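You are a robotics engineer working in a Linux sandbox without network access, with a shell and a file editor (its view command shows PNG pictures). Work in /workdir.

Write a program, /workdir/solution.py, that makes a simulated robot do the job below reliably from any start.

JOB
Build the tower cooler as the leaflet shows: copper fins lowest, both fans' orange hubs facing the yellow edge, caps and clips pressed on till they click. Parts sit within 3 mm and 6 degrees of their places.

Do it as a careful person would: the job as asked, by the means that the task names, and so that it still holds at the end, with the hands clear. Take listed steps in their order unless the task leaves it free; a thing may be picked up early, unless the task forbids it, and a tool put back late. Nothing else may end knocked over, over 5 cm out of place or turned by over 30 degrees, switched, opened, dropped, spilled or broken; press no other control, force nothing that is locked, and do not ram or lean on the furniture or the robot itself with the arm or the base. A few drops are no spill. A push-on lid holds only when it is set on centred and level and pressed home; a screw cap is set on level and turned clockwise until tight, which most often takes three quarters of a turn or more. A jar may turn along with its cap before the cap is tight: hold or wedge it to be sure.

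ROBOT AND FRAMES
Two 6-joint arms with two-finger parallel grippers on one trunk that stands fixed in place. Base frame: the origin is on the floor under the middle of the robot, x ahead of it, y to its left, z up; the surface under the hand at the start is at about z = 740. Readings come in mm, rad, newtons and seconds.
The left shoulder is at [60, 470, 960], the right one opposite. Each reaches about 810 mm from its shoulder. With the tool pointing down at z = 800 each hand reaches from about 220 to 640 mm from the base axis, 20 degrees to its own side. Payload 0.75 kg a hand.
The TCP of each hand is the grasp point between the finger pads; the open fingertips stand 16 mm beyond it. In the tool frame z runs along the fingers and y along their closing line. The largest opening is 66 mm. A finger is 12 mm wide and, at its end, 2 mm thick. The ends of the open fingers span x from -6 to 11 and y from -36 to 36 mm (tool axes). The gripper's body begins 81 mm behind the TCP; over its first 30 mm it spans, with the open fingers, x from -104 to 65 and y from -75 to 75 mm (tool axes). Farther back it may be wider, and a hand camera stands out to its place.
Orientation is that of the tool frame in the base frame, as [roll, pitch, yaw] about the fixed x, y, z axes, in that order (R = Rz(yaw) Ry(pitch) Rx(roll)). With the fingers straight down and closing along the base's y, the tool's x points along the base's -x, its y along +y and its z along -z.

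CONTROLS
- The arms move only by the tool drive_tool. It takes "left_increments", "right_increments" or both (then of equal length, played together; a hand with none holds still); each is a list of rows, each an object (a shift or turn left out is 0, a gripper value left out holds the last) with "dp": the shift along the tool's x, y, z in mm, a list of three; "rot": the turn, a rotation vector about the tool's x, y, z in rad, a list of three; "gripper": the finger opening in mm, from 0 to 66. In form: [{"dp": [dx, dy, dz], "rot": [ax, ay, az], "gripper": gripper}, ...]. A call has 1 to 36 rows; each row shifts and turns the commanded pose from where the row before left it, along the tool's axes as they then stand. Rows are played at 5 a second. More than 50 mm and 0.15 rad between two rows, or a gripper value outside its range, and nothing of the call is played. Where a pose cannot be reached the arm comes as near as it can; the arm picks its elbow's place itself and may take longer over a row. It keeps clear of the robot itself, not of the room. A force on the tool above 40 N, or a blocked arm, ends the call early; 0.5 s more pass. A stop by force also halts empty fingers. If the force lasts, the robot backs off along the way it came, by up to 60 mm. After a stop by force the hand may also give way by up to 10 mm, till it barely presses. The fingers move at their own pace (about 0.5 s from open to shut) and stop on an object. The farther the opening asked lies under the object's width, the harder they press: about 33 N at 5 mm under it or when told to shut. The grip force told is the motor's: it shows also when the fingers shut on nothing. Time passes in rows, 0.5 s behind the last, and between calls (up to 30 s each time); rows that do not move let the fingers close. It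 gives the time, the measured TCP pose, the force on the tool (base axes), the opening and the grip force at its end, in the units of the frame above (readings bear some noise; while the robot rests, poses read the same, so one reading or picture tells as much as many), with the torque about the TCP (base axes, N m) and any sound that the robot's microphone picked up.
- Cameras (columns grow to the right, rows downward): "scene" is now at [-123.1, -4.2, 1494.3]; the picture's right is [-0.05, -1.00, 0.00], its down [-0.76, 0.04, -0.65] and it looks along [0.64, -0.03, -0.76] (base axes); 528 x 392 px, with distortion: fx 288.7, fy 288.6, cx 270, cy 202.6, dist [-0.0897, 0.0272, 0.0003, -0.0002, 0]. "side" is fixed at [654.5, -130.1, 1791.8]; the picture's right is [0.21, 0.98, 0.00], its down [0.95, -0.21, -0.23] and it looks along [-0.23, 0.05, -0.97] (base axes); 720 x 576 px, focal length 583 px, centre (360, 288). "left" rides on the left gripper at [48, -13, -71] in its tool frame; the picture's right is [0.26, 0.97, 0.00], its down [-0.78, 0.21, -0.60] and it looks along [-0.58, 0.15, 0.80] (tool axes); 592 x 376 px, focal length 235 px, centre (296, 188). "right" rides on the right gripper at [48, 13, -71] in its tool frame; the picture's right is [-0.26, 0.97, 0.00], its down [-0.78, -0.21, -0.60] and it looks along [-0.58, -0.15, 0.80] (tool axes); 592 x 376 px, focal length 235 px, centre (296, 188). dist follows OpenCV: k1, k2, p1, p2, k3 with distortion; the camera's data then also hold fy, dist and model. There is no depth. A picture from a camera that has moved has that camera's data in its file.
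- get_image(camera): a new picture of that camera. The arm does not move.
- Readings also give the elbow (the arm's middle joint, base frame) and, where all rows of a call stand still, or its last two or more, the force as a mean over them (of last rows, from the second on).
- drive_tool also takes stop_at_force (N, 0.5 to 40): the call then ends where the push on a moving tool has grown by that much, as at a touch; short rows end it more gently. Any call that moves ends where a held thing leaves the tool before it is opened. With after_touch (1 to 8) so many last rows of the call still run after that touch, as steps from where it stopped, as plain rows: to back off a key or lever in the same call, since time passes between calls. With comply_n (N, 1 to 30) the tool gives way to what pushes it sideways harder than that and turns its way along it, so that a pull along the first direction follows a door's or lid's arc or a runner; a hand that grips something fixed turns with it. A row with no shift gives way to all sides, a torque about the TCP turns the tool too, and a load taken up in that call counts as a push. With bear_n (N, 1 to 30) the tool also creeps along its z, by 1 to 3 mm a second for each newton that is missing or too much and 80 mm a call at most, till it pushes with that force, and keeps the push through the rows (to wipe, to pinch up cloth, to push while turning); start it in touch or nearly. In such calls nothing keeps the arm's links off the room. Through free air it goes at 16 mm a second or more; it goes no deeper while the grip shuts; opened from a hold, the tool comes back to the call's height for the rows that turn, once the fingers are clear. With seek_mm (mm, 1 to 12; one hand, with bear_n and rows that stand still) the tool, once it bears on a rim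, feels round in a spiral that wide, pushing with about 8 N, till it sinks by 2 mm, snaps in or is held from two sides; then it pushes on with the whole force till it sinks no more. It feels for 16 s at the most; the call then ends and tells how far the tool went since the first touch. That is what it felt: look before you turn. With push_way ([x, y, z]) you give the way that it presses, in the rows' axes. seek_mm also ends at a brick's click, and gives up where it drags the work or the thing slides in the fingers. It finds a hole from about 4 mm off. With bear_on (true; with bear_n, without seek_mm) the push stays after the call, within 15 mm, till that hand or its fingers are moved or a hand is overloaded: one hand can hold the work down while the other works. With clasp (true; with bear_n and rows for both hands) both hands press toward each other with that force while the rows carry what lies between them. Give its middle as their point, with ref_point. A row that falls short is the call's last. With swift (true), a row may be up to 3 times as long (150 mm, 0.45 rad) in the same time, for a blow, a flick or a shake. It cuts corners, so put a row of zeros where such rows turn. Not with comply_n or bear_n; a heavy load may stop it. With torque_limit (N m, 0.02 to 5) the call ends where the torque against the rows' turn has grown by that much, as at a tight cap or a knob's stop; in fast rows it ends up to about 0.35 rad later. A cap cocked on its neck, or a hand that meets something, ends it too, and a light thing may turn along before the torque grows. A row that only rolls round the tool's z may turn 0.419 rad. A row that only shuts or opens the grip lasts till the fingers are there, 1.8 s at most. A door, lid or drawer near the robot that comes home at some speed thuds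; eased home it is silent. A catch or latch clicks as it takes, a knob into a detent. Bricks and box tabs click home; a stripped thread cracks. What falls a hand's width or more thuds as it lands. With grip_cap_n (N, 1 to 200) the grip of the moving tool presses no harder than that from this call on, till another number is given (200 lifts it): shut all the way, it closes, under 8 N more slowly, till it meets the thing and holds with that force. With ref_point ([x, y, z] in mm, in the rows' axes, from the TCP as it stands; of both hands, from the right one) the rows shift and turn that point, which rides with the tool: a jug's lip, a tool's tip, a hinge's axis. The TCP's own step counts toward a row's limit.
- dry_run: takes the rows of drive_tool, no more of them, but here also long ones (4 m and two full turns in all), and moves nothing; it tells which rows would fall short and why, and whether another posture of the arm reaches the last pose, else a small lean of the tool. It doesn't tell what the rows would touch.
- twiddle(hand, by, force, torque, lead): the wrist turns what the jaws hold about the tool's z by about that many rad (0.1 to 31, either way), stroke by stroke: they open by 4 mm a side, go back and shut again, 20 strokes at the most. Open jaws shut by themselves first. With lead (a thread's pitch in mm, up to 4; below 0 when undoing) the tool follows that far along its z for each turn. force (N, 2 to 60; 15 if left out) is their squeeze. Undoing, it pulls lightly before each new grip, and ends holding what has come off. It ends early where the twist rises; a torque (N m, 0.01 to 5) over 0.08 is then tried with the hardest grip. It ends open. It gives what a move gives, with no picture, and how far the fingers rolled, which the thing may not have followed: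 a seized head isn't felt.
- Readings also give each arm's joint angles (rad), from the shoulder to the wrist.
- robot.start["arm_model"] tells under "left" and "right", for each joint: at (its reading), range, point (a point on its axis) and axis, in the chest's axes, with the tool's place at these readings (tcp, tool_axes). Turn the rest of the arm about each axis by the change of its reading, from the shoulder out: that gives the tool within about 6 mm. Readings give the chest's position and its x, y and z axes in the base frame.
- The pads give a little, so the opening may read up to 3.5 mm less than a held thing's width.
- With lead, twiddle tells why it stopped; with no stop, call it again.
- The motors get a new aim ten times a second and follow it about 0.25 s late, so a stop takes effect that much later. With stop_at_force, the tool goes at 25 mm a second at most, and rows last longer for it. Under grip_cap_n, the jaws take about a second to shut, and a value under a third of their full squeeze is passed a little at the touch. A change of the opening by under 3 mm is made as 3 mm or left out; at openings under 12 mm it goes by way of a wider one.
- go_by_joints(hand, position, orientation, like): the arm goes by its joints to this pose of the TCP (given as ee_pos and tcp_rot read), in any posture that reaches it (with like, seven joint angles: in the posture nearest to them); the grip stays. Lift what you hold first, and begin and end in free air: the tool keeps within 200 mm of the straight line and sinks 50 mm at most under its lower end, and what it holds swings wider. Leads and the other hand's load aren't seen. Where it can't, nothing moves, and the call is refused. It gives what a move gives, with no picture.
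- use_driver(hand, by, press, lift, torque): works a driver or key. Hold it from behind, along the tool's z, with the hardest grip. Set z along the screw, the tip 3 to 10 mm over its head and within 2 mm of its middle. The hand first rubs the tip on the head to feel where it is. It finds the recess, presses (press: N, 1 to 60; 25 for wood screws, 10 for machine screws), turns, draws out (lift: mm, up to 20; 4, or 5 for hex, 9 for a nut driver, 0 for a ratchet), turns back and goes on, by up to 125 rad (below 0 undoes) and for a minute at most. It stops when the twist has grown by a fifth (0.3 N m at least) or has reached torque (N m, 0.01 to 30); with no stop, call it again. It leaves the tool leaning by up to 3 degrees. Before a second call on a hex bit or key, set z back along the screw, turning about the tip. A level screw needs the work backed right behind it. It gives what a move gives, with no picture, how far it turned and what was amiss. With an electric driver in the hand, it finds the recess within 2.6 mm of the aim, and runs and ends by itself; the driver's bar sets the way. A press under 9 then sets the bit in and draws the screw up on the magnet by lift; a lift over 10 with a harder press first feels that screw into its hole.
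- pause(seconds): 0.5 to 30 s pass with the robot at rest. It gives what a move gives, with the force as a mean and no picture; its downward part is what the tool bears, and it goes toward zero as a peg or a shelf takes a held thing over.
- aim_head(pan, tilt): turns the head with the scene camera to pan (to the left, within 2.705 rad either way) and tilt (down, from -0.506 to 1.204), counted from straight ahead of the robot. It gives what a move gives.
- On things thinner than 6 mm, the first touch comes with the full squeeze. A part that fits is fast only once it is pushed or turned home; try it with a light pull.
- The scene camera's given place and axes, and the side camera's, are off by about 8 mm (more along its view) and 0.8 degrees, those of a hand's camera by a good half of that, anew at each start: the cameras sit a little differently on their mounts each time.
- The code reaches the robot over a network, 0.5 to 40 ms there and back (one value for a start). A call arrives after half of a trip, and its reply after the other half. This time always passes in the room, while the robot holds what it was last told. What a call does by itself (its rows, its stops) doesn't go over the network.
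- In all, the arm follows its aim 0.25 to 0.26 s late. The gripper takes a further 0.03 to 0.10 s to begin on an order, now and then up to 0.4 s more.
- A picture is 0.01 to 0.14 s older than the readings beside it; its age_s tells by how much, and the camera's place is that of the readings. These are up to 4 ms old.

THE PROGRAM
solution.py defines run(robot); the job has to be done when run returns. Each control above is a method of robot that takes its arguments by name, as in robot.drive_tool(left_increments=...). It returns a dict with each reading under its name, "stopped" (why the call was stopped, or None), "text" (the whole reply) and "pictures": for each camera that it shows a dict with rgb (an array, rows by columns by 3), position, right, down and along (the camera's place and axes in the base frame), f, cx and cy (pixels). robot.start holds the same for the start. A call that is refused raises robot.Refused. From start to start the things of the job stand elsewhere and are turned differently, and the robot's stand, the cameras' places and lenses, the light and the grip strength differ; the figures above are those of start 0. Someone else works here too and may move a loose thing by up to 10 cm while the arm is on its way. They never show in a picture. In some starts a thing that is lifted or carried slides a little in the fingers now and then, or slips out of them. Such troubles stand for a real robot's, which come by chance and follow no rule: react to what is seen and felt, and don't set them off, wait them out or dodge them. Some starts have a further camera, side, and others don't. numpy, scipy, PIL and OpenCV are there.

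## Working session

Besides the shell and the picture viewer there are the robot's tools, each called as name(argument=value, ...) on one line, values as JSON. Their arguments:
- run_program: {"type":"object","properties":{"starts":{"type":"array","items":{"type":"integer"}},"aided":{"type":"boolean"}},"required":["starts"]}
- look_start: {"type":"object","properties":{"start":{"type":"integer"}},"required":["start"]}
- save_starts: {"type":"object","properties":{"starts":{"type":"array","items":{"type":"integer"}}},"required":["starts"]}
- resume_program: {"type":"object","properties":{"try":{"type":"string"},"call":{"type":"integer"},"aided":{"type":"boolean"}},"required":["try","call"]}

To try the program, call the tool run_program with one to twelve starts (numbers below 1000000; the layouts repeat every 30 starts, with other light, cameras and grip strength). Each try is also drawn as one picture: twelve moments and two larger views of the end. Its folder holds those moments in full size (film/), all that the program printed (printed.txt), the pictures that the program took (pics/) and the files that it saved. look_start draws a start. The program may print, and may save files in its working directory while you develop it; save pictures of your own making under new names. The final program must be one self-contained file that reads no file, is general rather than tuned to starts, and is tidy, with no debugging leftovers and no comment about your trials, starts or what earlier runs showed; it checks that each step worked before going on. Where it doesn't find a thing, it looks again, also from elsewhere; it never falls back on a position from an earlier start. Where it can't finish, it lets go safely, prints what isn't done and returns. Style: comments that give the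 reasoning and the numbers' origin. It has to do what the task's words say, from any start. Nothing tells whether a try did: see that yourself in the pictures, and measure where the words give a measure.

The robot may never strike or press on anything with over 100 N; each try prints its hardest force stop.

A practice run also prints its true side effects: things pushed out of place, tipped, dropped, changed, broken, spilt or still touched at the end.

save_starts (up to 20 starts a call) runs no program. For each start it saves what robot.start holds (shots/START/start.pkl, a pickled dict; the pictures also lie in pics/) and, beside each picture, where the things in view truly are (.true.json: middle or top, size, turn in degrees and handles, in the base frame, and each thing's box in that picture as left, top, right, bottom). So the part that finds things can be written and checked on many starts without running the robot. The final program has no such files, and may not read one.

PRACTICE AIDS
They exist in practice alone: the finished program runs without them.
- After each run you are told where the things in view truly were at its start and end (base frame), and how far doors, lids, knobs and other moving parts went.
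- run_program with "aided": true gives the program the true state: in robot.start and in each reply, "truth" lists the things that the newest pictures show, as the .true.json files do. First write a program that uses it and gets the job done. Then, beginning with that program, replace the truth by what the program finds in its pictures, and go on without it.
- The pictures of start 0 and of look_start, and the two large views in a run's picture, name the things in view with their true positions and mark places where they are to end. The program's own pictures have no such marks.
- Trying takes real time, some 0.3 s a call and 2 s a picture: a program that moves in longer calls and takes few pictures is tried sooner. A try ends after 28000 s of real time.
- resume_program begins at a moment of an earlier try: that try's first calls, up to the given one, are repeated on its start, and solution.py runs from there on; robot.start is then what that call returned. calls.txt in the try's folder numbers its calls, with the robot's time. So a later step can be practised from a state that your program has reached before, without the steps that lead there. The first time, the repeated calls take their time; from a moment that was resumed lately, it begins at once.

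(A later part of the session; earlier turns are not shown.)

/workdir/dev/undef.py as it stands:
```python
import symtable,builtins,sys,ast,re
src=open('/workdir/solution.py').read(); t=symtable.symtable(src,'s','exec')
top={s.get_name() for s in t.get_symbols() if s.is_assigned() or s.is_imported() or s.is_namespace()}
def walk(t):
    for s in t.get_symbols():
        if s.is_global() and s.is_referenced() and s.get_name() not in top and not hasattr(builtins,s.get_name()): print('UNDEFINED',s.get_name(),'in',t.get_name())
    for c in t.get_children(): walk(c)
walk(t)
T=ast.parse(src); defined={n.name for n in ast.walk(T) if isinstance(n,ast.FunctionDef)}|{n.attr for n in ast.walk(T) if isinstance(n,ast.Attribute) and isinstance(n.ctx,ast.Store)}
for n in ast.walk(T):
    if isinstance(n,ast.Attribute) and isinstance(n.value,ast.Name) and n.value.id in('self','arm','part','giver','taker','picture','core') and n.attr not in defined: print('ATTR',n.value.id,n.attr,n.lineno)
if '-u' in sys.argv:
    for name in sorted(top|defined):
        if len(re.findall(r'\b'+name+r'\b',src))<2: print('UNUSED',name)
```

```bash
cd /workdir; cat mk.sh; cut -c1-220 runs/056_start1/debug.txt | head -120
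```

```text
#!/bin/bash
# mk.sh exp/eN.py  -> experiment build ; no arg -> production build
cd /workdir; if [ -n "$1" ]; then cat src/[a-z]_*.py exp/logger.py $1 > solution.py; else cat src/[a-z]_*.py > solution.py; fi; python -m py_compile solution.py
python dev/undef.py
 410   STEP 0 cradle
 417    examine cradle [341.99 -29.27 791.2 ] 90 [[(0.78, False), (0.74, False), (0.76, False), (0.87, False)], [(0.88, True), (0.79, False)], [(0.74, False), (0.73, False)]] 0.0
 421    examine cradle [353.54 -27.92 790.13] 92 [[(0.75, False), (0.78, True), (0.78, False), (0.77, False)], [(0.75, False)], [(0.83, True), (0.76, False)]] 0.0
 425    examine cradle [353.58 -27.86 789.74] 92 [[(0.75, False), (0.78, True), (0.78, False), (0.77, False)], [(0.75, False)], [(0.83, True), (0.76, False)], [], [(0.73, False), (0.81, False), (0.84, False)]] 0.0
 429    examine cradle [349.12 -27.22 756.24] 173 [[(0.77, True), (0.78, False), (0.8, False)], [(0.76, True), (0.76, False)], []] 0.0
 433    examine cradle [350.15 -27.17 752.75] 176 [[(0.77, True), (0.78, False), (0.8, False)], [(0.76, True), (0.76, False)], [], [(0.75, True), (0.74, False)], [(0.86, False)]] 0.0
 439    examine cradle [357.59 -20.71 799.59] 88 [[(0.82, False), (0.8, False), (0.75, False)], [], [(0.84, True)]] 0.0
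 453    round [(array([354., -58., 800.]), 114, 1, 0.19)]
 477    examine cradle [360.98 -49.79 788.81] 62 [[(0.75, False), (0.81, False), (0.84, False), (0.84, True)], [(0.76, True)], [(0.79, True), (0.83, False)]] 0.0
 477    push along cradle [38.86 -4.34  8.43 -0.    0.    0.  ]
 482 Once more, as the right arm stopped in row 14 (right hand): the force on the tool changed by as much as was asked.
 489    examine cradle [362.88 -26.37 781.89] 91 [[(0.77, False), (0.78, False), (0.74, False), (0.82, False)], [(0.83, False), (0.87, True)], []] 0.0
 495    examine cradle [ 683.57 -157.92  770.52] 39 [[(0.73, True)], [], []] 0.0
 499    examine cradle [298.6   -8.78 816.67] 86 [[(0.77, False)], [(0.89, True)], []] 0.0
 506    examine cradle [668.18  38.69 777.83] 41 [[(0.84, True), (0.8, False)], [], []] 0.0
 511    examine cradle [373.88 -51.83 789.08] 56 [[(0.78, True), (0.78, False), (0.75, False)], [(0.79, True)], [(0.85, True), (0.76, False), (0.77, False)]] 0.0
 511    push along cradle [ 37.66   7.42 -11.24   0.    -0.    -0.  ]
 516 Once more, as the right arm stopped in row 16 (right hand): the force on the tool changed by as much as was asked.
 523    examine cradle [ 757.8  -190.37  780.85] 150 [[(0.74, False), (0.82, False)], [(0.75, True)], [(0.75, False)]] 0.0
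 527    examine cradle [370.19 -59.95 770.85] 143 [[(0.73, False)], [], [(0.74, True)]] 0.0
 531    examine cradle [344.3  -12.86 814.05] 139 [[(0.74, False), (0.83, False), (0.86, True)], [(0.75, False)], [(0.77, False), (0.73, False)]] 0.0
 537    examine cradle [696.89 -97.92 751.03] 40 [[(0.85, False), (0.88, True)], [], []] 0.0
 541    examine cradle [ 767.57 -236.85  776.9 ] 83 [[(0.75, False), (0.78, False), (0.83, True)], [], []] 0.0
 545    examine cradle [376.2  -33.75 749.39] 178 [[(0.78, False), (0.85, True), (0.79, False)], [(0.76, False)], []] 0.0
 551    examine cradle [376.5  -59.64 785.72] 48 [[(0.85, True), (0.85, False), (0.93, False), (0.86, False)], [(0.84, True), (0.75, False)], [(0.83, True), (0.78, False)]] 0.0
 551    push along cradle [37.91 -8.5   9.52 -0.   -0.    0.  ]
 563    examine cradle [382.84 -67.75 765.72] 17 [[(0.88, True), (0.88, False), (0.86, False)], [(0.92, True), (0.85, False)], [(0.89, True), (0.85, False)]] 0.0
 563    push along cradle [ 37.91 -12.24   3.62  -0.     0.     0.  ]
 568 Once more, as the right arm stopped in row 7 (right hand): the force on the tool changed by as much as was asked.
 575    examine cradle [383.53 -68.64 765.62] 17 [[(0.85, True), (0.85, False), (0.84, False)], [(0.93, True), (0.86, False)], [(0.87, True), (0.84, False)]] 0.0
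 577    measure cradle 0.88 295 [-0.38 -0.52 -0.59 -0.5   0.67 -0.22] [0.53 0.81]
 579    measure cradle 0.82 228 [ 0.06  0.09 -0.04  0.55 -0.06  0.02] [0.66 0.61]
 583    pick cradle right pitch 0 skew 0 miss [0.62 0.98 0.25] width 42.9 44.1 33.1
 585    load cradle 0.76 202 [ 0.2  -0.11  0.63 -0.27 -0.14 -0.13]
 585    vantage 1.05 [  25.   -125.      0.25]
 585    vantage 1.29 [ -25.   -100.     -0.25]
 585    vantage 2.52 [ 100.   -125.01    0.98]
 587    load cradle 0.74 202 [ 0.   -0.01  0.01 -0.09  0.13 -0.07]
 587    measure core 0.84 307 [-3.31  4.99 -0.07  0.03  0.31  5.07] [0.5  0.71 0.42]
 591    hover h 6 miss [-0.18  0.36  5.5 ]
 592    sinks to 75.0: 75.3 [0.04 1.   0.02 0.01 0.18] False
 593    sinks to -3.0: 0.8 [-0.35  0.21 -0.2  -0.28  0.15] False
 596    measure core 0.85 408 [-0.01  0.47 -0.36  0.11 -0.13 -0.02] [0.33 0.14 0.42]
 596    over_seat cradle 0.83 160 0 [ 0.05 -0.58  0.08  0.56 -0.63  0.02]
 596    near [ 0.05 -0.58  0.08  0.56 -0.63  0.02]
 602 built 1 cpu 264
```

```bash
cd /workdir; cat src/a_geom.py src/b_shape.py src/c_parts.py
```

```text
import collections
import contextlib
import copy
import functools
import itertools
import re

import cv2
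import numpy as np
from scipy.ndimage import gaussian_filter
from scipy.spatial import cKDTree
from scipy.spatial.transform import Rotation

# ======================================================================================
# Geometry.  Lengths are in mm, angles in rad, and a pose is a 4 x 4 matrix.
# ======================================================================================
DEG = np.pi / 180
UP = np.array([0.0, 0.0, 1.0])
norm = np.linalg.norm
inv = np.linalg.inv


def unit(v):
    v = np.asarray(v, float)
    return v / np.maximum(norm(v, axis=-1, keepdims=True), 1e-12)


def wrap(a, period=2 * np.pi):
    return (a + period / 2) % period - period / 2


def shift(x=0.0, y=0.0, z=0.0):
    T = np.eye(4)
    T[:3, 3] = x, y, z
    return T


def turn(x=0.0, y=0.0, z=0.0):
    """The pose turned by this rotation vector."""
    T = np.eye(4)
    T[:3, :3] = cv2.Rodrigues(np.array([x, y, z], float))[0]
    return T


def step(v):
    """The pose for a six-vector: a shift, then a rotation vector."""
    return shift(*v[:3]) @ turn(*v[3:])


def offset(A, B):
    """The six-vector that leads from pose A to pose B, in A's axes."""
    D = inv(A) @ B
    return np.r_[D[:3, 3], Rotation.from_matrix(D[:3, :3]).as_rotvec()]


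def carry(T, points):
    return np.asarray(points, float) @ T[:3, :3].T + T[:3, 3]


def prior_in(axes, spread, point=(0, 0, 0)):
    """The information matrix for a pose that may shift and turn by these six deviations along other
    axes than its own, and about another point (both given in its own frame)."""
    M = np.block([[axes.T, axes.T @ np.cross(point, np.eye(3))], [np.zeros((3, 3)), axes.T]])
    return M.T @ np.diag(np.asarray(spread, float) ** -2) @ M


def lattice(xs, ys, zs):
    return np.stack(np.meshgrid(xs, ys, zs), -1).reshape(-1, 3).astype(float)


def heading(T, axis=0):
    return np.arctan2(T[1, axis], T[0, axis])


def level_axis(T):
    """A pose's y axis, unless that is steep; else its x axis."""
    return int(abs(T[2, 1]) < 0.7)


def lean(T):
    """The angle between a pose's z axis and the vertical."""
    return np.arccos(np.clip(T[2, 2], -1, 1))


def level(T, z=None):
    """The same place and heading, standing upright (and at height z, if given)."""
    return shift(T[0, 3], T[1, 3], T[2, 3] if z is None else z) @ turn(z=heading(T))


# ======================================================================================
# Shapes: convex solids, and points on their edges to look for in pictures.
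# ======================================================================================
def rectangle(x0, x1, y0, y1, radius=0.0):
    if not radius:
        return np.array([[x1, y0], [x1, y1], [x0, y1], [x0, y0]], float)
    a = np.linspace(-90, 0, 4) * DEG
    corners = rectangle(x0 + radius, x1 - radius, y0 + radius, y1 - radius)
    return np.vstack([c + radius * np.c_[np.cos(a + k * np.pi / 2), np.sin(a + k * np.pi / 2)]
                      for k, c in enumerate(corners)])


def circle(x, y, radius, sides=20):
    a = np.arange(sides) * 2 * np.pi / sides
    return np.c_[x + radius * np.cos(a), y + radius * np.sin(a)]


class Shape:
    """A union of convex solids.  Each edge point has a place, a tangent, the normals of its
    two faces, a flag for a crease (else it shows only as an outline) and a weight."""

    def __init__(self, spacing=2.5):
        self.spacing = spacing
        self.solids = []
        self.edges = np.zeros((0, 14))

    def line(self, a, b, n1, n2, crease=True, weight=1.0):
        length = norm(b - a)
        n = int(length / self.spacing + 0.77) or 1
        at = a + np.outer((np.arange(n) + 0.5) / n, b - a)
        rest = np.r_[unit(b - a), n1, n2, crease, weight * min(1.0, 2 * length / n / self.spacing)]
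        if weight:
            self.edges = np.vstack([self.edges, np.c_[at, np.tile(rest, (n, 1))]])

    def prism(self, outline, z0, z1, top=None, frame=np.eye(4), weights=(1.0, 1.0, 1.0)):
        """A solid between two anticlockwise outlines; weights: lower rim, sides, upper rim."""
        n = len(outline)
        low = carry(frame, np.c_[outline, np.full(n, z0)])
        high = carry(frame, np.c_[outline if top is None else top, np.full(n, z1)])
        up = frame[:3, 2]
        sides = unit(np.cross(np.roll(low, -1, 0) - low, high - low))
        for i in range(n):
            j = (i + 1) % n
            self.line(low[i], low[j], sides[i], -up, weight=weights[0])
            self.line(low[i], high[i], sides[i - 1], sides[i], sides[i - 1] @ sides[i] < 0.8, weights[1])
            self.line(high[i], high[j], sides[i], up, weight=weights[2])
        normals = np.vstack([sides, up, -up])
        self.solids.append((normals, (normals * np.vstack([low, high[0], low[0]])).sum(1), np.vstack([low, high])))
        return self

    def mark(self, outline, z, frame=np.eye(4), weight=1.0):
        """The rim of a hole or of a painted patch on a flat face."""
        at = carry(frame, np.c_[outline, np.full(len(outline), z)])
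        for a, b in zip(at, np.roll(at, -1, 0)):
            self.line(a, b, frame[:3, 2], frame[:3, 2], weight=weight)
        return self

    def add(self, other, T=np.eye(4), weight=1.0):
        R = T[:3, :3]
        if weight:
            e = other.edges.copy()
            e[:, :12] = (e[:, :12].reshape(-1, 4, 3) @ R.T).reshape(-1, 12)
            e[:, :3] += T[:3, 3]
            e[:, 13] *= weight
            self.edges = np.vstack([self.edges, e])
        for normals, levels, corners in other.solids:
            self.solids.append((normals @ R.T, levels + normals @ R.T @ T[:3, 3], carry(T, corners)))
        return self

    def hides(self, eye, points, margin=-0.15):
        """Which points have a solid between them and the eye (solids grown by margin)."""
        hidden = np.zeros(len(points), bool)
        rays = points - eye
        for normals, levels, _ in self.solids:
            rate = rays @ normals.T
            t = (levels + margin - normals @ eye) / np.where(np.abs(rate) < 1e-9, 1e-9, rate)
            enter = np.where(rate < 0, t, 0).max(1)
            leave = np.where(rate >= 0, t, 1).min(1)
            hidden |= enter < leave
        return hidden

    def depth(self, points):
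        """About how far each point lies inside the shape; negative outside."""
        return np.max([(levels - points @ normals.T).min(1) for normals, levels, _ in self.solids], axis=0)

    def seen_from(self, eye):
        e = self.edges
        front1 = ((eye - e[:, :3]) * e[:, 6:9]).sum(1) > 0
        front2 = ((eye - e[:, :3]) * e[:, 9:12]).sum(1) > 0
        e = e[(front1 != front2) | (front1 & (e[:, 12] > 0))]
        return e[~self.hides(eye, e[:, :3])]


# ======================================================================================
# The parts.  Sizes were measured with the hand cameras.  Each origin is the middle of the
# underside; x is the plates' long way, and the yellow edge and the hubs face -y.
# ======================================================================================
PIPES = [(-17.0, -12.0), (17.0, -12.0), (-17.0, 12.0), (17.0, 12.0)]   # these take the caps
POSTS = [(-34.0, 0.0), (34.0, 0.0)]                                    # these take the clips
ROD_TOP = 112.0
BLOCK_TOP = 28.0        # the cradle sits on the core's copper block
CRADLE_DECK = 16.0      # the fin packs sit on the cradle's deck
POCKET_FLOOR = 9.0
POCKET_DEPTH = 13.0
POCKET_Y = 35.0
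PLATE = 8.0             # thickness of a fin pack and of the cover
LAYER = 8.45            # and their distance in the stack
STACK_TOP = BLOCK_TOP + CRADLE_DECK + 6 * LAYER + PLATE
SOCKET_SEAT = ROD_TOP - 8       # a rod goes 8 mm deep into a cap or a clip
PACKS = ("copper", "aluminium")
PLATES = PACKS + ("cover",)
FAN_FACE = shift(z=40) @ turn(x=90 * DEG)


def drilled(shape, z, face=np.eye(4)):
    for x, y in PIPES + POSTS:
        shape.mark(circle(x, y, 3.25, 12), z, face, 1.3)
    return shape


def core_shape():
    s = Shape(3.0).prism(rectangle(-64.8, 64.8, -55.1, 55.1), 0, 15.6, weights=(0.4, 0.4, 1))
    s.mark(rectangle(-60.4, 60.4, -55.3, -47.7), 16.1)
    s.prism(rectangle(-39.6, 39.6, -19.3, 19.3), 15.6, 28.3, weights=(0.3, 0.3, 1))
    for x0, x1 in ((-59.8, -41), (41, 59.8)):
        s.prism(rectangle(x0, x1, -11.8, 11.8), 15.6, 23.3, weights=(0, 0, 0.6))
    for x, y in PIPES + POSTS:
        s.prism(circle(x, y, 2.95, 12), 28.3, ROD_TOP - 2.2, weights=(0.5, 1, 0))
        s.prism(circle(x, y, 2.95, 12), ROD_TOP - 2.2, ROD_TOP, circle(x, y, 1.7, 12))
    return s


def cradle_shape():
    s = Shape(3.0).prism(rectangle(-44.1, 44.1, -51, 51), 0, POCKET_FLOOR, weights=(0.6, 0.6, 0))
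    s.prism(rectangle(-44.1, 44.1, -22.1, 22.1, 2.2), POCKET_FLOOR, CRADLE_DECK, weights=(0.3, 0, 1))
    for flip in (np.eye(4), turn(z=np.pi)):
        for wall, rim in (((-44.1, 44.1, 48.1, 51), (-44.1, 44.1, 49.6, 51)),
                          ((40.5, 44.1, 24.8, 48.1), (42.5, 44.1, 24.8, 48.1)),
                          ((-44.1, -40.5, 24.8, 48.1), (-44.1, -42.5, 24.8, 48.1))):
            s.prism(rectangle(*wall), POCKET_FLOOR, 17.5, frame=flip, weights=(0, 0, 0))
            s.prism(rectangle(*wall), 17.5, 22, rectangle(*rim), flip, weights=(0.3, 0, 0.3))
    return drilled(s, CRADLE_DECK)


def plate_shape(corner):
    s = Shape().prism(rectangle(-40.05, 40.05, -22.05, 22.05, corner), 0, PLATE, weights=(0.5, 0.3, 1))
    return drilled(drilled(s, PLATE), 0, turn(x=np.pi))


def fan_shape():
    """From above only the short edges tell where a fan is along its length, so they count more."""
    s = Shape().prism(rectangle(-40, 40, -40, 40, 4), -12.5, 12.5, frame=FAN_FACE, weights=(1, 3, 1))
    for face in (FAN_FACE, FAN_FACE @ turn(y=np.pi)):
        s.mark(circle(0, 0, 38, 40), 12.5, face, 0.5)
    return s.mark(circle(0, 0, 13, 24), 12.5, FAN_FACE)


def clip_shape():
    s = Shape(2.0).prism(rectangle(-5, 5, -51.5, 51.5), 14.7, 24)
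    s.prism(circle(0, 0, 5.9), 0, 14.7, weights=(1, 1, 0)).mark(circle(0, 0, 3.2, 12), 0, turn(x=np.pi))
    for flip in (np.eye(4), turn(z=np.pi)):
        s.line(*carry(flip, [(-5, 51.5, 24), (5, 51.5, 24)]), flip[:3, 1], UP, weight=3)     # as with a fan
        s.prism(rectangle(-5, 5, 48.2, 51.5), 5.2, 14.7, frame=flip, weights=(0, 1, 0))
        s.prism(rectangle(-5, 5, 50.8, 51.5), 1.4, 5.2, rectangle(-5, 5, 48.2, 51.5), flip, (0.6, 0.6, 0))
    return s


def cap_shape():
    """The sides mirror whatever is around, so the flat top counts most."""
    s = Shape(1.2).prism(circle(0, 0, 6, 24), 0, 11, weights=(0.6, 0.6, 0))
    s.mark(circle(0, 0, 3.2, 12), 0, turn(x=np.pi))
    return s.prism(circle(0, 0, 6, 24), 11, 12.3, circle(0, 0, 5.05, 24), weights=(0.6, 0, 1))


SHAPES = {"core": core_shape(), "cradle": cradle_shape(), "copper": plate_shape(2.3), "aluminium": plate_shape(2.3),
          "cover": plate_shape(4.0), "fan": fan_shape(), "clip": clip_shape(), "cap": cap_shape()}


def corners_of(kind, pose):
    return carry(pose, np.vstack([corners for _, _, corners in SHAPES[kind].solids]))


def centre_of(kind, pose):
    corners = corners_of(kind, pose)
    return (corners.min(0) + corners.max(0)) / 2


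# The fingers are wedges that toe in by 6 degrees, so they hold with their tips.  The middle
# of the tips' edge lies beside the TCP.
TIP = np.array([3.6, 0.0, 15.4])
PALM = -73.5        # along the tool's z: where the rods' tops were felt to touch between the fingers


def finger_shape(opening):
    return fingers_at(round(2 * opening) / 2)


@functools.lru_cache(None)
def fingers_at(opening):
    s = Shape(3.0)
    for side in (-1, 1):
        def section(x0, x1, y0, y1):
            return rectangle(x0, x1, *sorted([side * (opening / 2 + y0), side * (opening / 2 + y1)]))
        s.prism(section(-28.4, 12.9, 5.7, 25.8), -55, 0, section(-4.95, 4.95, -0.07, 1.8),
                shift(*TIP) @ turn(y=-0.057), (0, 1, 1))
        s.prism(section(-16, 29.2, 5.7, 36), -48.6, -37.6, section(-14, 21.2, 5.7, 25), weights=(0, 0, 0))
        s.prism(section(-18, 29.2, 5.7, 36), -64.6, -48.6, weights=(0, 0, 0))
    return s


def box_points(x0, x1, y0, y1, z0, z1):
    """Points about 10 mm apart on a box's faces."""
    ticks = [np.linspace(a, b, int((b - a) / 10) + 2) for a, b in ((x0, x1), (y0, y1), (z0, z1))]
    grid = np.stack(np.meshgrid(*ticks), -1).reshape(-1, 3)
    return grid[((grid == (x0, y0, z0)) | (grid == (x1, y1, z1))).any(1)]


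# Behind the fingers: the rail, a pad on one side, the camera on the other, and the wrist.
HAND_BODY = np.vstack([box_points(-30, 28, -75, 75, -102, -78), box_points(-104, -40, -26, 26, -130, -86),
                       box_points(30, 68, -26, 26, -92, -64), box_points(-32, 32, -32, 32, -230, -110)])


def finger_points(opening):
    """Points on the fingers, closest together near the tips."""
    up = np.array([0, 2, 4, 7, 10, 14, 19, 25, 33, 44, 55, 66, 80, 93])[:, None, None]
    x = np.interp(up, (0, 55, 64, 80, 93), (-1.4, -22, -22, -22, -22)), np.interp(up, (0, 50, 64, 80), (8.6, 19, 29, 29))
    y = np.interp(up, (0, 55), (0, 5.7)), np.interp(up, (0, 55, 64), (1.9, 25.8, 30))
    grid = np.broadcast_arrays(x[0] + (x[1] - x[0]) * np.linspace(0, 1, 4)[:, None],
                               opening / 2 + y[0] + (y[1] - y[0]) * np.array([0, 1]), TIP[2] - up)
    points = np.stack(grid, -1).reshape(-1, 3)
    return np.vstack([points, points * (1, -1, 1)])


def hand_points(opening):
    return np.vstack([finger_points(opening), HAND_BODY])


def clears_rods(tool, opening):
    """Whether a hand with this pose on the core misses the rods, which could pass between its points."""
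    axes = carry(inv(tool), [(x, y, z) for x, y in PIPES + POSTS for z in np.linspace(BLOCK_TOP, ROD_TOP, 22)])
    return finger_shape(opening).depth(axes).max() < -5.5 and (axes[np.abs(axes[:, 0]) < 72, 2] > PALM - 0.5).all()
```

```bash
cd /workdir; cat src/d_picture.py src/e_arm.py
```

```text
# ======================================================================================
# Pictures: a shape's pose is found by laying its edges on the picture's edges.
# ======================================================================================
class Fit:
    """A pose, how well the picture pins it down (information matrix, in its own axes), the
    share of its visible edges that were found, and how much edge was visible."""

    def __init__(self, pose, info, share, seen):
        self.pose, self.info, self.share, self.seen = pose, info, share, seen
        self.merit = share * seen ** 0.3    # of two poses that fit alike, the one that explains more is right


class Picture:
    """A hand camera's picture.  Poses go in and out in the frame in which `camera` is given."""

    def __init__(self, data, camera):
        self.rgb = np.asarray(data["rgb"])
        self.focal = float(data["f"])
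        self.centre = np.array([data["cx"], data["cy"]], float) - 0.5
        self.size = np.array(self.rgb.shape[1::-1])
        self.camera = camera
        self.blind = np.zeros(self.rgb.shape[:2], np.uint8)
        self.arm = self.q = None    # who took it, and at which joint readings

    def image(self):
        return cv2.GaussianBlur(self.rgb.astype(np.float32), (0, 0), 0.6)

    def slopes(self):
        return [cv2.Sobel(self.image, -1, *d) / 8 for d in ((1, 0), (0, 1))]

    def faint(self):
        """The least slope that counts as an edge.  Most of a picture is plain, so the median measures the grain."""
        return max(4.0, 3.5 * float(np.median(norm(self.slopes[0][::3, ::3], axis=2))))

    @property
    def eye(self):
        return self.camera[:3, 3]

    def project(self, points):
        X = (np.asarray(points, float) - self.eye) @ self.camera[:3, :3]
        return X[..., :2] / np.maximum(X[..., 2:], 1.0) * self.focal + self.centre

    def on_plane(self, pixels, z):
        """Where the rays through these pixels meet the level z."""
        p = (np.asarray(pixels, float) - self.centre) / self.focal
        rays = np.concatenate([p, np.ones_like(p[..., :1])], -1) @ self.camera[:3, :3].T
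        return self.eye + rays * (z - self.eye[2]) / np.minimum(rays[..., 2:], -1e-3)

    def at(self, layer, pixels):
        p = np.clip(np.rint(pixels), 0, self.size - 1).astype(int)
        return layer[p[..., 1], p[..., 0]]

    def shows(self, pixels):
        return ((pixels > 2) & (pixels < self.size - 3)).all(-1) & (self.at(self.blind, pixels) == 0)

    def outline(self, shape, pose, grow=0):
        """A mask of where a shape appears."""
        mask = np.zeros_like(self.blind)
        for _, _, corners in shape.solids:
            X = carry(pose, corners)
            X = X[(X - self.eye) @ self.camera[:3, 2] > 2]
            if len(X) > 2:
                hull = cv2.convexHull(np.rint(np.clip(self.project(X), -2e4, 2e4)).astype(np.int32))
                cv2.fillConvexPoly(mask, hull, 1)
        return cv2.dilate(mask, np.ones((2 * grow + 1,) * 2, np.uint8))

    def edges_of(self, shape, pose, screens=(), whole=False):
        """The shape's edge points that face the camera and aren't behind a screen (shape, pose);
        unless whole, only those in the clear part of the picture."""
        e = shape.seen_from(carry(inv(pose), self.eye))
        if not whole:
            e = e[self.shows(self.project(carry(pose, e[:, :3])))]
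        for other, other_pose in screens:
            back = inv(other_pose)
            e = e[~other.hides(carry(back, self.eye), carry(back @ pose, e[:, :3]), 0.6)]
        return e

    def linearise(self, e, pose):
        """Pixels, normals, and the pixels' motion along the normals per motion of the pose."""
        T = inv(self.camera) @ pose
        X = carry(T, e[:, :3])
        X[:, 2] = np.maximum(X[:, 2], 1.0)
        pixels = self.project(carry(pose, e[:, :3]))
        along = unit(self.project(carry(pose, e[:, :3] + 0.1 * e[:, 3:6])) - pixels)
        normals = np.c_[along[:, 1], -along[:, 0]]
        g = self.focal / X[:, 2:] * np.c_[normals, -(normals * X[:, :2]).sum(1) / X[:, 2]] @ T[:3, :3]
        return pixels, normals, np.c_[g, np.cross(e[:, :3], g)]

    def edges_near(self, pixels, normals, reach):
        """Offsets and merits of the three strongest colour steps along each normal."""
        s = np.arange(-reach - 1, reach + 1.01, 0.5)
        line = pixels[:, None] + normals[:, None] * s[:, None]
        beside = np.c_[-normals[:, 1], normals[:, 0]][:, None]
        profile = sum(cv2.remap(self.image, (line + a * beside).astype(np.float32), None, cv2.INTER_LINEAR,
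                                borderMode=cv2.BORDER_REPLICATE) for a in (-1.2, 0, 1.2)) / 3
        slope = norm(profile[:, 2:] - profile[:, :-2], axis=2)
        a, b, c = slope[:, :-2], slope[:, 1:-1], slope[:, 2:]
        peaks = np.where((b > a) & (b >= c), b, 0)
        places = s[2:-2] + np.clip(0.25 * (a - c) / np.minimum(a - 2 * b + c, -1e-6), -0.25, 0.25)
        best = np.argsort(-peaks, 1)[:, :3]
        peaks = np.take_along_axis(peaks, best, 1)
        merit = peaks ** 3 / (peaks ** 3 + self.faint ** 3) * np.sqrt(peaks / (peaks[:, :1] + 1e-6))
        return np.take_along_axis(places, best, 1), merit

    def fit(self, shape, pose, spread, reaches=(4, 2.5, 1.5), screens=(), expected=None):
        """Refine a pose.  `spread` is how far it may lie from `expected` (six deviations or an
        information matrix).  Each edge point is drawn to the steps near it, ever more choosily."""
        prior = np.diag(np.asarray(spread, float) ** -2) if np.ndim(spread) == 1 else spread
        expected = pose if expected is None else expected
        for reach in reaches:
            e = self.edges_of(shape, pose, screens)
            if len(e) < 8:
                return Fit(pose, np.zeros((6, 6)), 0.0, 0.0)
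            pixels, normals, J = self.linearise(e, pose)
            places, merit = self.edges_near(pixels, normals, reach)
            x, x0 = np.zeros(6), offset(expected, pose)
            for width in np.geomspace(0.6 * reach, 0.3 * reach, 6):
                pull = merit * np.exp(-0.5 * ((places - (J @ x)[:, None]) / width) ** 2)
                total = pull.sum(1)
                # Neighbouring points err alike, so each counts as if it were off by twice the width.
                weight = e[:, 13] * total / (total + 0.2) / (2 * width) ** 2
                info = J.T @ (J * weight[:, None])
                x = np.linalg.solve(info + prior, J.T @ (weight * (pull * places).sum(1) / (total + 1e-9)) - prior @ x0)
            pose = pose @ step(x)
        found = (merit * np.exp(-0.5 * ((places - (J @ x)[:, None]) / 0.8) ** 2)).max(1)
        return Fit(pose, info, float(found @ e[:, 13] / e[:, 13].sum()), float(e[:, 13].sum()))

    def maps(self):
        """For eight directions: how clearly an edge with that normal passes near each pixel."""
        (gx, gy), maps = self.slopes, []
        xx, xy, yy = (gx * gx).sum(2), (gx * gy).sum(2), (gy * gy).sum(2)
        for a in np.arange(8) * np.pi / 8:
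            energy = np.cos(a) ** 2 * xx + np.sin(2 * a) * xy + np.sin(a) ** 2 * yy
            clear = energy / (energy + (1.3 * self.faint) ** 2) * (energy / (xx + yy + 1e-3)) ** 3
            clear = cv2.dilate(clear.astype(np.float32), np.ones((2, 2), np.uint8), anchor=(0, 0))
            maps.append(cv2.GaussianBlur(clear, (0, 0), 0.9))
        return np.array(maps)

    def search(self, shape, poses, reach, screens=(), keep=3):
        """Slide each of the poses level, up to `reach` either way; the best few, best first."""
        found = []
        for pose in poses:
            e = self.edges_of(shape, pose, screens, whole=True)
            if len(e) < 8:
                continue
            e = e[::len(e) // 140 + 1]
            _, normals, _ = self.linearise(e, pose)
            way = np.rint(np.arctan2(normals[:, 1], normals[:, 0]) * 8 / np.pi).astype(int) % 8
            pitch = 1.6 * norm(pose[:3, 3] - self.eye) / self.focal
            ticks = np.arange(-int(reach / pitch), int(reach / pitch) + 1) * pitch
            slides = np.stack(np.meshgrid(ticks, ticks, [0.0]), -1).reshape(-1, 3)
            pixels = self.project(carry(pose, e[:, :3]) + slides[:, None])
            p = np.clip(np.rint(pixels - 0.5), 0, self.size - 1).astype(int)
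            # A point out of sight neither proves nor disproves the pose.
            scores = np.where(self.shows(pixels), self.maps[way, p[..., 1], p[..., 0]], 0.25) @ e[:, 13] / e[:, 13].sum()
            for _ in range(2):
                i = scores.argmax()
                found.append((scores[i], shift(*slides[i]) @ pose))
                scores[norm(slides - slides[i], axis=1) < 2.5 * pitch] = -1
        found.sort(key=lambda item: -item[0])
        return [pose for _, pose in found[:keep]]

    def find(self, shape, poses, reach, spread, screens=(), keep=3):
        """Search, refine the best few, and take the one that shows most edge."""
        fits = [self.fit(shape, pose, spread, screens=screens) for pose in self.search(shape, poses, reach, screens, keep)]
        return max(fits, key=lambda fit: fit.merit, default=Fit(poses[0], np.zeros((6, 6)), 0.0, 0.0))


def camera_mount(shots, nominal):
    """The camera's true pose in the tool frame, from where the dark fingers appear in these (picture's
    data, opening).  The mount is off by about 4.5 mm and 0.45 degrees, which is much for a grasp."""
    views, pose = [(Picture(data, nominal), finger_shape(opening)) for data, opening in shots], np.eye(4)

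    def outline(picture, fingers):
        eye, e, rim = carry(inv(pose), picture.eye), picture.edges_of(fingers, pose), Shape()
        sides = [((eye - e[:, :3]) * e[:, k:k + 3]).sum(1) > 0 for k in (6, 9)]
        rim.edges = e[sides[0] != sides[1]]
        return rim

    for reach, pitch in ((16, 1.6), (3, 0.6)):
        ticks = np.arange(-reach, reach + 0.01, pitch)
        slides, contrast = lattice(ticks, ticks, ticks), 0
        for picture, fingers in views:
            e, bright = outline(picture, fingers).edges, cv2.GaussianBlur(np.log(picture.image.sum(2) + 30), (0, 0), 1.5)
            _, normals, J = picture.linearise(e, pose)
            outward = 2 * pitch * normals * np.sign((J[:, :3] * (e[:, 6:9] + e[:, 9:12])).sum(1))[:, None]
            pixels = picture.project(carry(pose, e[:, :3]) + slides[:, None])
            contrast += np.clip(picture.at(bright, pixels + outward) - picture.at(bright, pixels - outward), -0.5, 0.7).mean(1)
        pose = shift(*slides[contrast.argmax()]) @ pose
    known, expected = prior_in(np.eye(3), (5, 5, 5, 0.006, 0.006, 0.006)), np.eye(4)
    for picture, fingers in views:      # each picture adds to what the others have told
        fit = picture.fit(outline(picture, fingers), pose, known, expected=expected)
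        known, expected, pose = known + fit.info, fit.pose, fit.pose
        print("   mount", round(fit.share, 2), offset(np.eye(4), pose) * (1, 1, 1, 57, 57, 57))
    return inv(pose) @ nominal


# ======================================================================================
# The arms.  Link sizes and joint ranges are those of robot.start["arm_model"].
# ======================================================================================
TABLE = 740.0
CRUISE = TABLE + 140    # hands and loads travel above this: the finished tower is 126 high
WIDEST = 66.0
UPPER_ARM, FOREARM, HAND, ELBOW_BEND = 305.85, 300.0, 199.75, 0.19596
REACH = 598.0           # of the wrist's centre, a little short of the stretched arm
# The robot keeps these points of a hand (x, y, z in the tool frame) at least so far ahead of its
# trunk, unless they are above it; both from dry runs.
TRUNK_LIMITS, TRUNK_TOP = np.array([(0, 0, 15, 175), (0, 75, -90, 175), (0, -75, -90, 175), (0, 0, -HAND, 210)]), 1040.0
JOINT_AXES = (2, 1, 1, 2, 1, 2)
JOINT_RANGES = np.array([[-2.9, -1.7, 0.1, -2.9, 0.15, -2.9], [2.9, 1.22, 3.0, 2.9, 2.1, 2.9]])
# A joint stands still until its aim is this far ahead of it (measured by coming to the same
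# pose from both sides).
PLAY = np.array([3.5, 11.5, 6.0, 2.5, 1.0, 4.5]) * 1e-3

STIFFNESS = np.array([87, 290, 190, 77, 200, 40]) * 1e3     # N mm per rad, from the joints' lag under a known pull


class Trouble(Exception):
    """Something did not go as planned; the step is begun again from what can be seen."""


class Failure(Exception):
    """The job cannot be finished."""


def pose_from(position, axes):
    T = shift(*position)
    T[:3, :3] = Rotation.from_matrix(axes).as_matrix()
    return T


def camera_pose(data):
    return pose_from(data["position"], np.c_[data["right"], data["down"], data["along"]])


def pointing_down(yaw, pitch=0.0):
    """The tool's axes when its camera looks toward `yaw` and its tips swing that way by `pitch`."""
    return turn(z=yaw) @ turn(y=np.pi - pitch)


def sag(q):
    """How far the joints hang from their aims under the arm's own weight (measured)."""
    return np.array([0, 6 + 15 * np.sin(q[1] + ELBOW_BEND) + 6 * np.sin(q[1] + q[2]), 8.5, 0, -2, 0]) * 1e-3


class Arm:
    """Poses are true ones: `errors` (six joint zeros, a shift of the shoulder and a misfit of the
    hand, all learnt from pictures) stand between them and the joint readings q."""

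    def __init__(self, robot, side):
        self.robot, self.side = robot, side
        self.shoulder = np.array([60.0, 470.0 if side == "left" else -470.0, 960.0])
        self.errors = np.zeros(15)
        self.load = None        # the part in the fingers
        self.grasp = None       # that part's pose in the tool frame
        self.held = None        # the pose that was planned
        self.taken = None       # and the one in which it was taken, or was last seen to have slipped to
        self.hold = None        # how it is held
        self.picture = None     # the first picture with it
        self.clicked = False    # whether a click was heard since this was last cleared
        self.read(robot.pause(seconds=0.5))
        self.aim, self.grip = self.q - sag(self.q), self.opening     # what the motors were last told
        shots = []
        for opening in (WIDEST, 38, 12):
            self.set_grip(opening)
            shots.append((robot.get_image(camera=side)["pictures"][side], self.opening))
        self.told_mount = inv(self.chain(self.q)[-1]) @ camera_pose(shots[-1][0])
        self.mount = camera_mount(shots, self.told_mount)

    def read(self, reply):
        self.reply = reply
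        self.clicked |= bool(re.search("heard:.*(snap|click)", reply["text"]))
        axes = Rotation.from_euler("xyz", reply[self.side + "_tcp_rot"]).as_matrix()
        self.q = self.inverse(pose_from(reply[self.side + "_ee_pos"], axes))
        self.opening = reply[self.side + "_gripper_width"]

    # ---- kinematics
    def chain(self, q):
        """The frames of the six joints and of the tool."""
        waist = shift(*self.shoulder) @ turn(z=q[0])
        shoulder = waist @ turn(y=q[1] + ELBOW_BEND)
        elbow = shoulder @ shift(z=UPPER_ARM) @ turn(y=q[2] - ELBOW_BEND)
        forearm = elbow @ turn(z=q[3])
        wrist = forearm @ shift(z=FOREARM) @ turn(y=q[4])
        hand = wrist @ turn(z=q[5])
        return waist, shoulder, elbow, forearm, wrist, hand, hand @ shift(z=HAND)

    def inverse(self, T):
        w = T[:3, 3] - HAND * T[:3, 2] - self.shoulder
        d, waist, rise = norm(w), np.arctan2(w[1], w[0]), np.arctan2(np.hypot(w[0], w[1]), w[2])
        upper = rise - np.arccos(np.clip((UPPER_ARM ** 2 + d * d - FOREARM ** 2) / (2 * UPPER_ARM * d), -1, 1))
        fore = rise + np.arccos(np.clip((FOREARM ** 2 + d * d - UPPER_ARM ** 2) / (2 * FOREARM * d), -1, 1))
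        M = (turn(z=waist) @ turn(y=fore))[:3, :3].T @ T[:3, :3]
        return np.array([waist, upper - ELBOW_BEND, fore - upper + ELBOW_BEND, np.arctan2(M[1, 2], M[0, 2]),
                         np.arccos(np.clip(M[2, 2], -1, 1)), np.arctan2(M[2, 1], -M[2, 0])])

    def pose_at(self, q):
        return shift(*self.errors[6:9]) @ self.chain(q + self.errors[:6])[-1] @ step(self.errors[9:])

    @property
    def pose(self):
        return self.pose_at(self.q)

    def joints_for(self, T):
        return self.inverse(shift(*-self.errors[6:9]) @ T @ inv(step(self.errors[9:]))) - self.errors[:6]

    def stretch(self, T):
        """How far the wrist's centre is from the shoulder at this pose."""
        return norm(T[:3, 3] - HAND * T[:3, 2] - self.shoulder - self.errors[6:9])

    def reaches(self, T, spare=0.0):
        """`spare` is kept in hand for corrections: mm of reach, and a hundredth as many rad, or less at the shoulder's long lever."""
        x, _, z = carry(T, TRUNK_LIMITS[:, :3]).T
        if self.stretch(T) > REACH - spare or ((x < TRUNK_LIMITS[:, 3] + spare) & (z < TRUNK_TOP)).any():
            return False
        q, margin = self.joints_for(T), spare / np.array([100, 300, 100, 100, 100, 100])
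        return bool((q > JOINT_RANGES[0] + margin).all() and (q < JOINT_RANGES[1] - margin).all())

    def drawn_in(self, T):
        """The pose moved level toward the shoulder as far as is needed to reach it."""
        w = T[:3, 3] - HAND * T[:3, 2] - self.shoulder - self.errors[6:9]
        excess = norm(w[:2]) - np.sqrt(max((REACH - 3) ** 2 - w[2] ** 2, 1.0))
        return shift(*-unit(w[:2]) * max(excess, 0.0)) @ T

    def strain(self, q, force):
        """How far the joints' aims must lead for the fingertips to exert this force."""
        frames = self.chain(q)
        tips = carry(frames[-1], TIP)
        return np.array([np.cross(tips - T[:3, 3], force) @ T[:3, k] for T, k in zip(frames, JOINT_AXES)]) / STIFFNESS

    # ---- motion
    def drive(self, aims, grip=None, delay=0, **options):
        """Send joint aims as rows, and a new opening after `delay` of them.  A call that ends early
        or falls short leaves the aim unknown."""
        T, rows, firsts = self.chain(self.aim)[-1], [], []
        for q in aims:
            firsts.append(len(rows))
            goal, excess = self.chain(q)[-1], np.inf
            while excess > 1:
                d = offset(T, goal)
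                excess = max(norm(d[:3]) / 48, norm(d[3:]) / 0.145, 1)
                d = np.r_[(d[:3] / excess).round(1), (d[3:] / excess).round(3)]     # so that rounding cannot add up
                rows.append({"dp": d[:3].tolist(), "rot": d[3:].tolist()})
                T = T @ step(d)
        if grip is not None:
            rows[firsts[delay]]["gripper"] = self.grip = float(grip)
        self.aim = self.inverse(T)
        for i in range(0, len(rows), 36):
            self.read(self.robot.drive_tool(**{self.side + "_increments": rows[i:i + 36]}, **options))
            if self.reply["stopped"] or "out of reach" in self.reply["text"]:
                self.aim = self.q - sag(self.q)
                raise Trouble("the %s arm %s" % (self.side, (self.reply["stopped"] or "fell short").split(";")[0]))
        if self.load is not None and not self.holds_on():
            raise Trouble("the %s has left the fingers" % self.load.kind)

    def take(self, part, grip, grasp):
        self.load, self.hold, self.held, self.taken, self.grasp = part, grip.hold, grip.held, grasp, grasp

    def holds_on(self):
        return self.opening > 0.6 * self.hold.width - 1

    def follow(self, path, grip=None, free=True, delay=0, press=0.0, **options):
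        """Go through these joint readings, pressing down with so many newtons.  A joint that has to move
        or to press is aimed ahead by its play; any other at the middle of it, where friction holds it still."""
        lead, aims = np.zeros(6), []
        for before, q in zip([self.q] + path, path):
            lead, strain = np.clip(lead + (q - before) / 1e-3, -1, 1), self.strain(q, -press * UP)
            aims.append(q - sag(q) + strain + np.clip(np.rint(lead * 0.7) + strain / 0.01, -1, 1) * PLAY)
        self.drive(aims + [aims[-1]] * (len(aims) > 2), grip, delay, **options)
        if free:
            # What is left over in free air shows that the robot's aim isn't quite where we take it to be.
            # Low down, a large miss may as well come from touching something.
            miss, most = self.q - path[-1], 0.3 if self.lowest(self.pose) > CRUISE - 50 else 0.03
            self.aim = self.aim + np.clip(miss, -most, most) * np.where(np.abs(miss) > 0.03, 0.9, 0.7 * (np.abs(lead) > 0.7))

    def paced(self, corners, pace):
        """Rows along a chain of joint readings, at most `pace` mm and pace / 320 rad each."""
        corners = np.array(corners)
        poses = [self.chain(q)[-1] for q in corners]
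        steps = [max(norm(d[:3]), 320 * norm(d[3:]), 1e-6) for d in map(offset, poses, poses[1:])]
        way = np.r_[0, np.cumsum(steps)]
        n = int(np.ceil(way[-1] / pace))
        speed = np.minimum(1, np.minimum(np.arange(n + 2) + 1, n + 2 - np.arange(n + 2)) / 3) if n > 1 else np.ones(1)
        speed = np.insert(speed, len(speed) // 2, np.ones(max(0, int(np.ceil(way[-1] / pace - speed.sum())))))
        marks = np.cumsum(speed) / speed.sum() * way[-1]
        return list(np.array([np.interp(marks, way, column) for column in corners.T]).T)

    def straight(self, A, B):
        """Joint readings along the straight way from A to B."""
        d = offset(A, B)
        n = int(max(norm(d[:3]) / 8, norm(d[3:]) / 0.05)) + 1
        return [self.joints_for(self.drawn_in(A @ step(d * k / n))) if k < n else self.joints_for(B) for k in range(1, n + 1)]

    def move(self, *poses, pace=25.0, grip=None, free=True, press=0.0, **options):
        """Go in straight lines through these poses."""
        if not self.reaches(poses[-1], -5):
            raise Trouble("the %s arm cannot reach a pose" % self.side)
        corners = [self.q]
        for A, B in zip((self.pose,) + poses, poses):
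            corners += self.straight(A, B)
        if np.abs(np.diff(corners, axis=0)).max() > 0.5:
            raise Trouble("the %s wrist would have to flip" % self.side)
        self.follow(self.paced(corners, pace), grip, free and not press, press=press, **options)

    def set_grip(self, opening, **options):
        self.drive([self.aim] * 4, opening, **options)

    def relax(self):
        """Stop pressing on whatever is touched."""
        self.drive([self.q - sag(self.q)] * 2)

    def lowest(self, T):
        """The height of the lowest point of the hand or its load."""
        points = hand_points(self.opening)
        if self.load is not None:
            points = np.vstack([points] + [carry(self.grasp, corners) for _, _, corners in SHAPES[self.load.kind].solids])
        return carry(T, points)[:, 2].min()

    def raised(self, T, floor=CRUISE):
        return self.drawn_in(shift(z=max(0.0, floor - self.lowest(T))) @ T)

    def travel(self, T, grip=None, floor=CRUISE):
        """Rise, swing over by the joints (which keeps the wrist inside its range), and come down."""
        if not self.reaches(T, -5):
            raise Trouble("the %s arm cannot reach a pose" % self.side)
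        here = self.pose
        start, end = self.raised(here, floor), self.raised(T, floor)
        q0, q1 = self.joints_for(start), self.joints_for(end)
        over = [self.joints_for(self.raised(self.pose_at(q0 + (q1 - q0) * t), floor)) for t in np.linspace(0, 1, 13)[1:]]
        corners = [self.q] + self.straight(here, start) + over + self.straight(end, T)
        path = self.paced(corners, 40.0 if self.load is None else 30.0)
        # The fingers move only when they are clear of everything.
        self.follow(path, grip, delay=next((k for k, q in enumerate(path) if self.lowest(self.pose_at(q)) > floor - 15), 0))

    def park(self):
        """Fold up beside the work, where the other arm never comes."""
        rest = shift(270, self.shoulder[1] * 1.1, 960) @ pointing_down(0.0)
        if norm(self.pose[:3, 3] - rest[:3, 3]) > 60:
            self.travel(rest)

    # ---- looking
    def look(self):
        data = self.robot.get_image(camera=self.side)["pictures"][self.side]
        self.q = self.inverse(camera_pose(data) @ inv(self.told_mount))
        picture = Picture(data, self.pose @ self.mount)
        picture.blind = picture.outline(finger_shape(self.opening), self.pose, 3)
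        picture.arm, picture.q = self, self.q
        return picture

    def viewpoint(self, target, distance, yaw=None, pitch=0.0, floor=CRUISE):
        """A pose that shows `target` in the clear band above the fingers, as nearly as wished."""
        outward = np.arctan2(*(np.asarray(target[:2]) - self.shoulder[:2])[::-1])
        ray = self.mount[:3, :3] @ unit([0.0, -0.46, 1.0])
        for more in np.arange(0, 60, 5) * DEG:
            for share in (1.0, 0.6, 0.3, 0.0):
                T = pointing_down(outward + share * wrap((outward if yaw is None else yaw) - outward), pitch + more)
                sight = T[:3, :3] @ ray
                T[:3, 3] = target - distance * sight - T[:3, :3] @ self.mount[:3, 3]
                T[:3, 3] += sight * max(0.0, floor - self.lowest(T)) / sight[2]
                if self.reaches(T, 3):
                    return T
        return None
```

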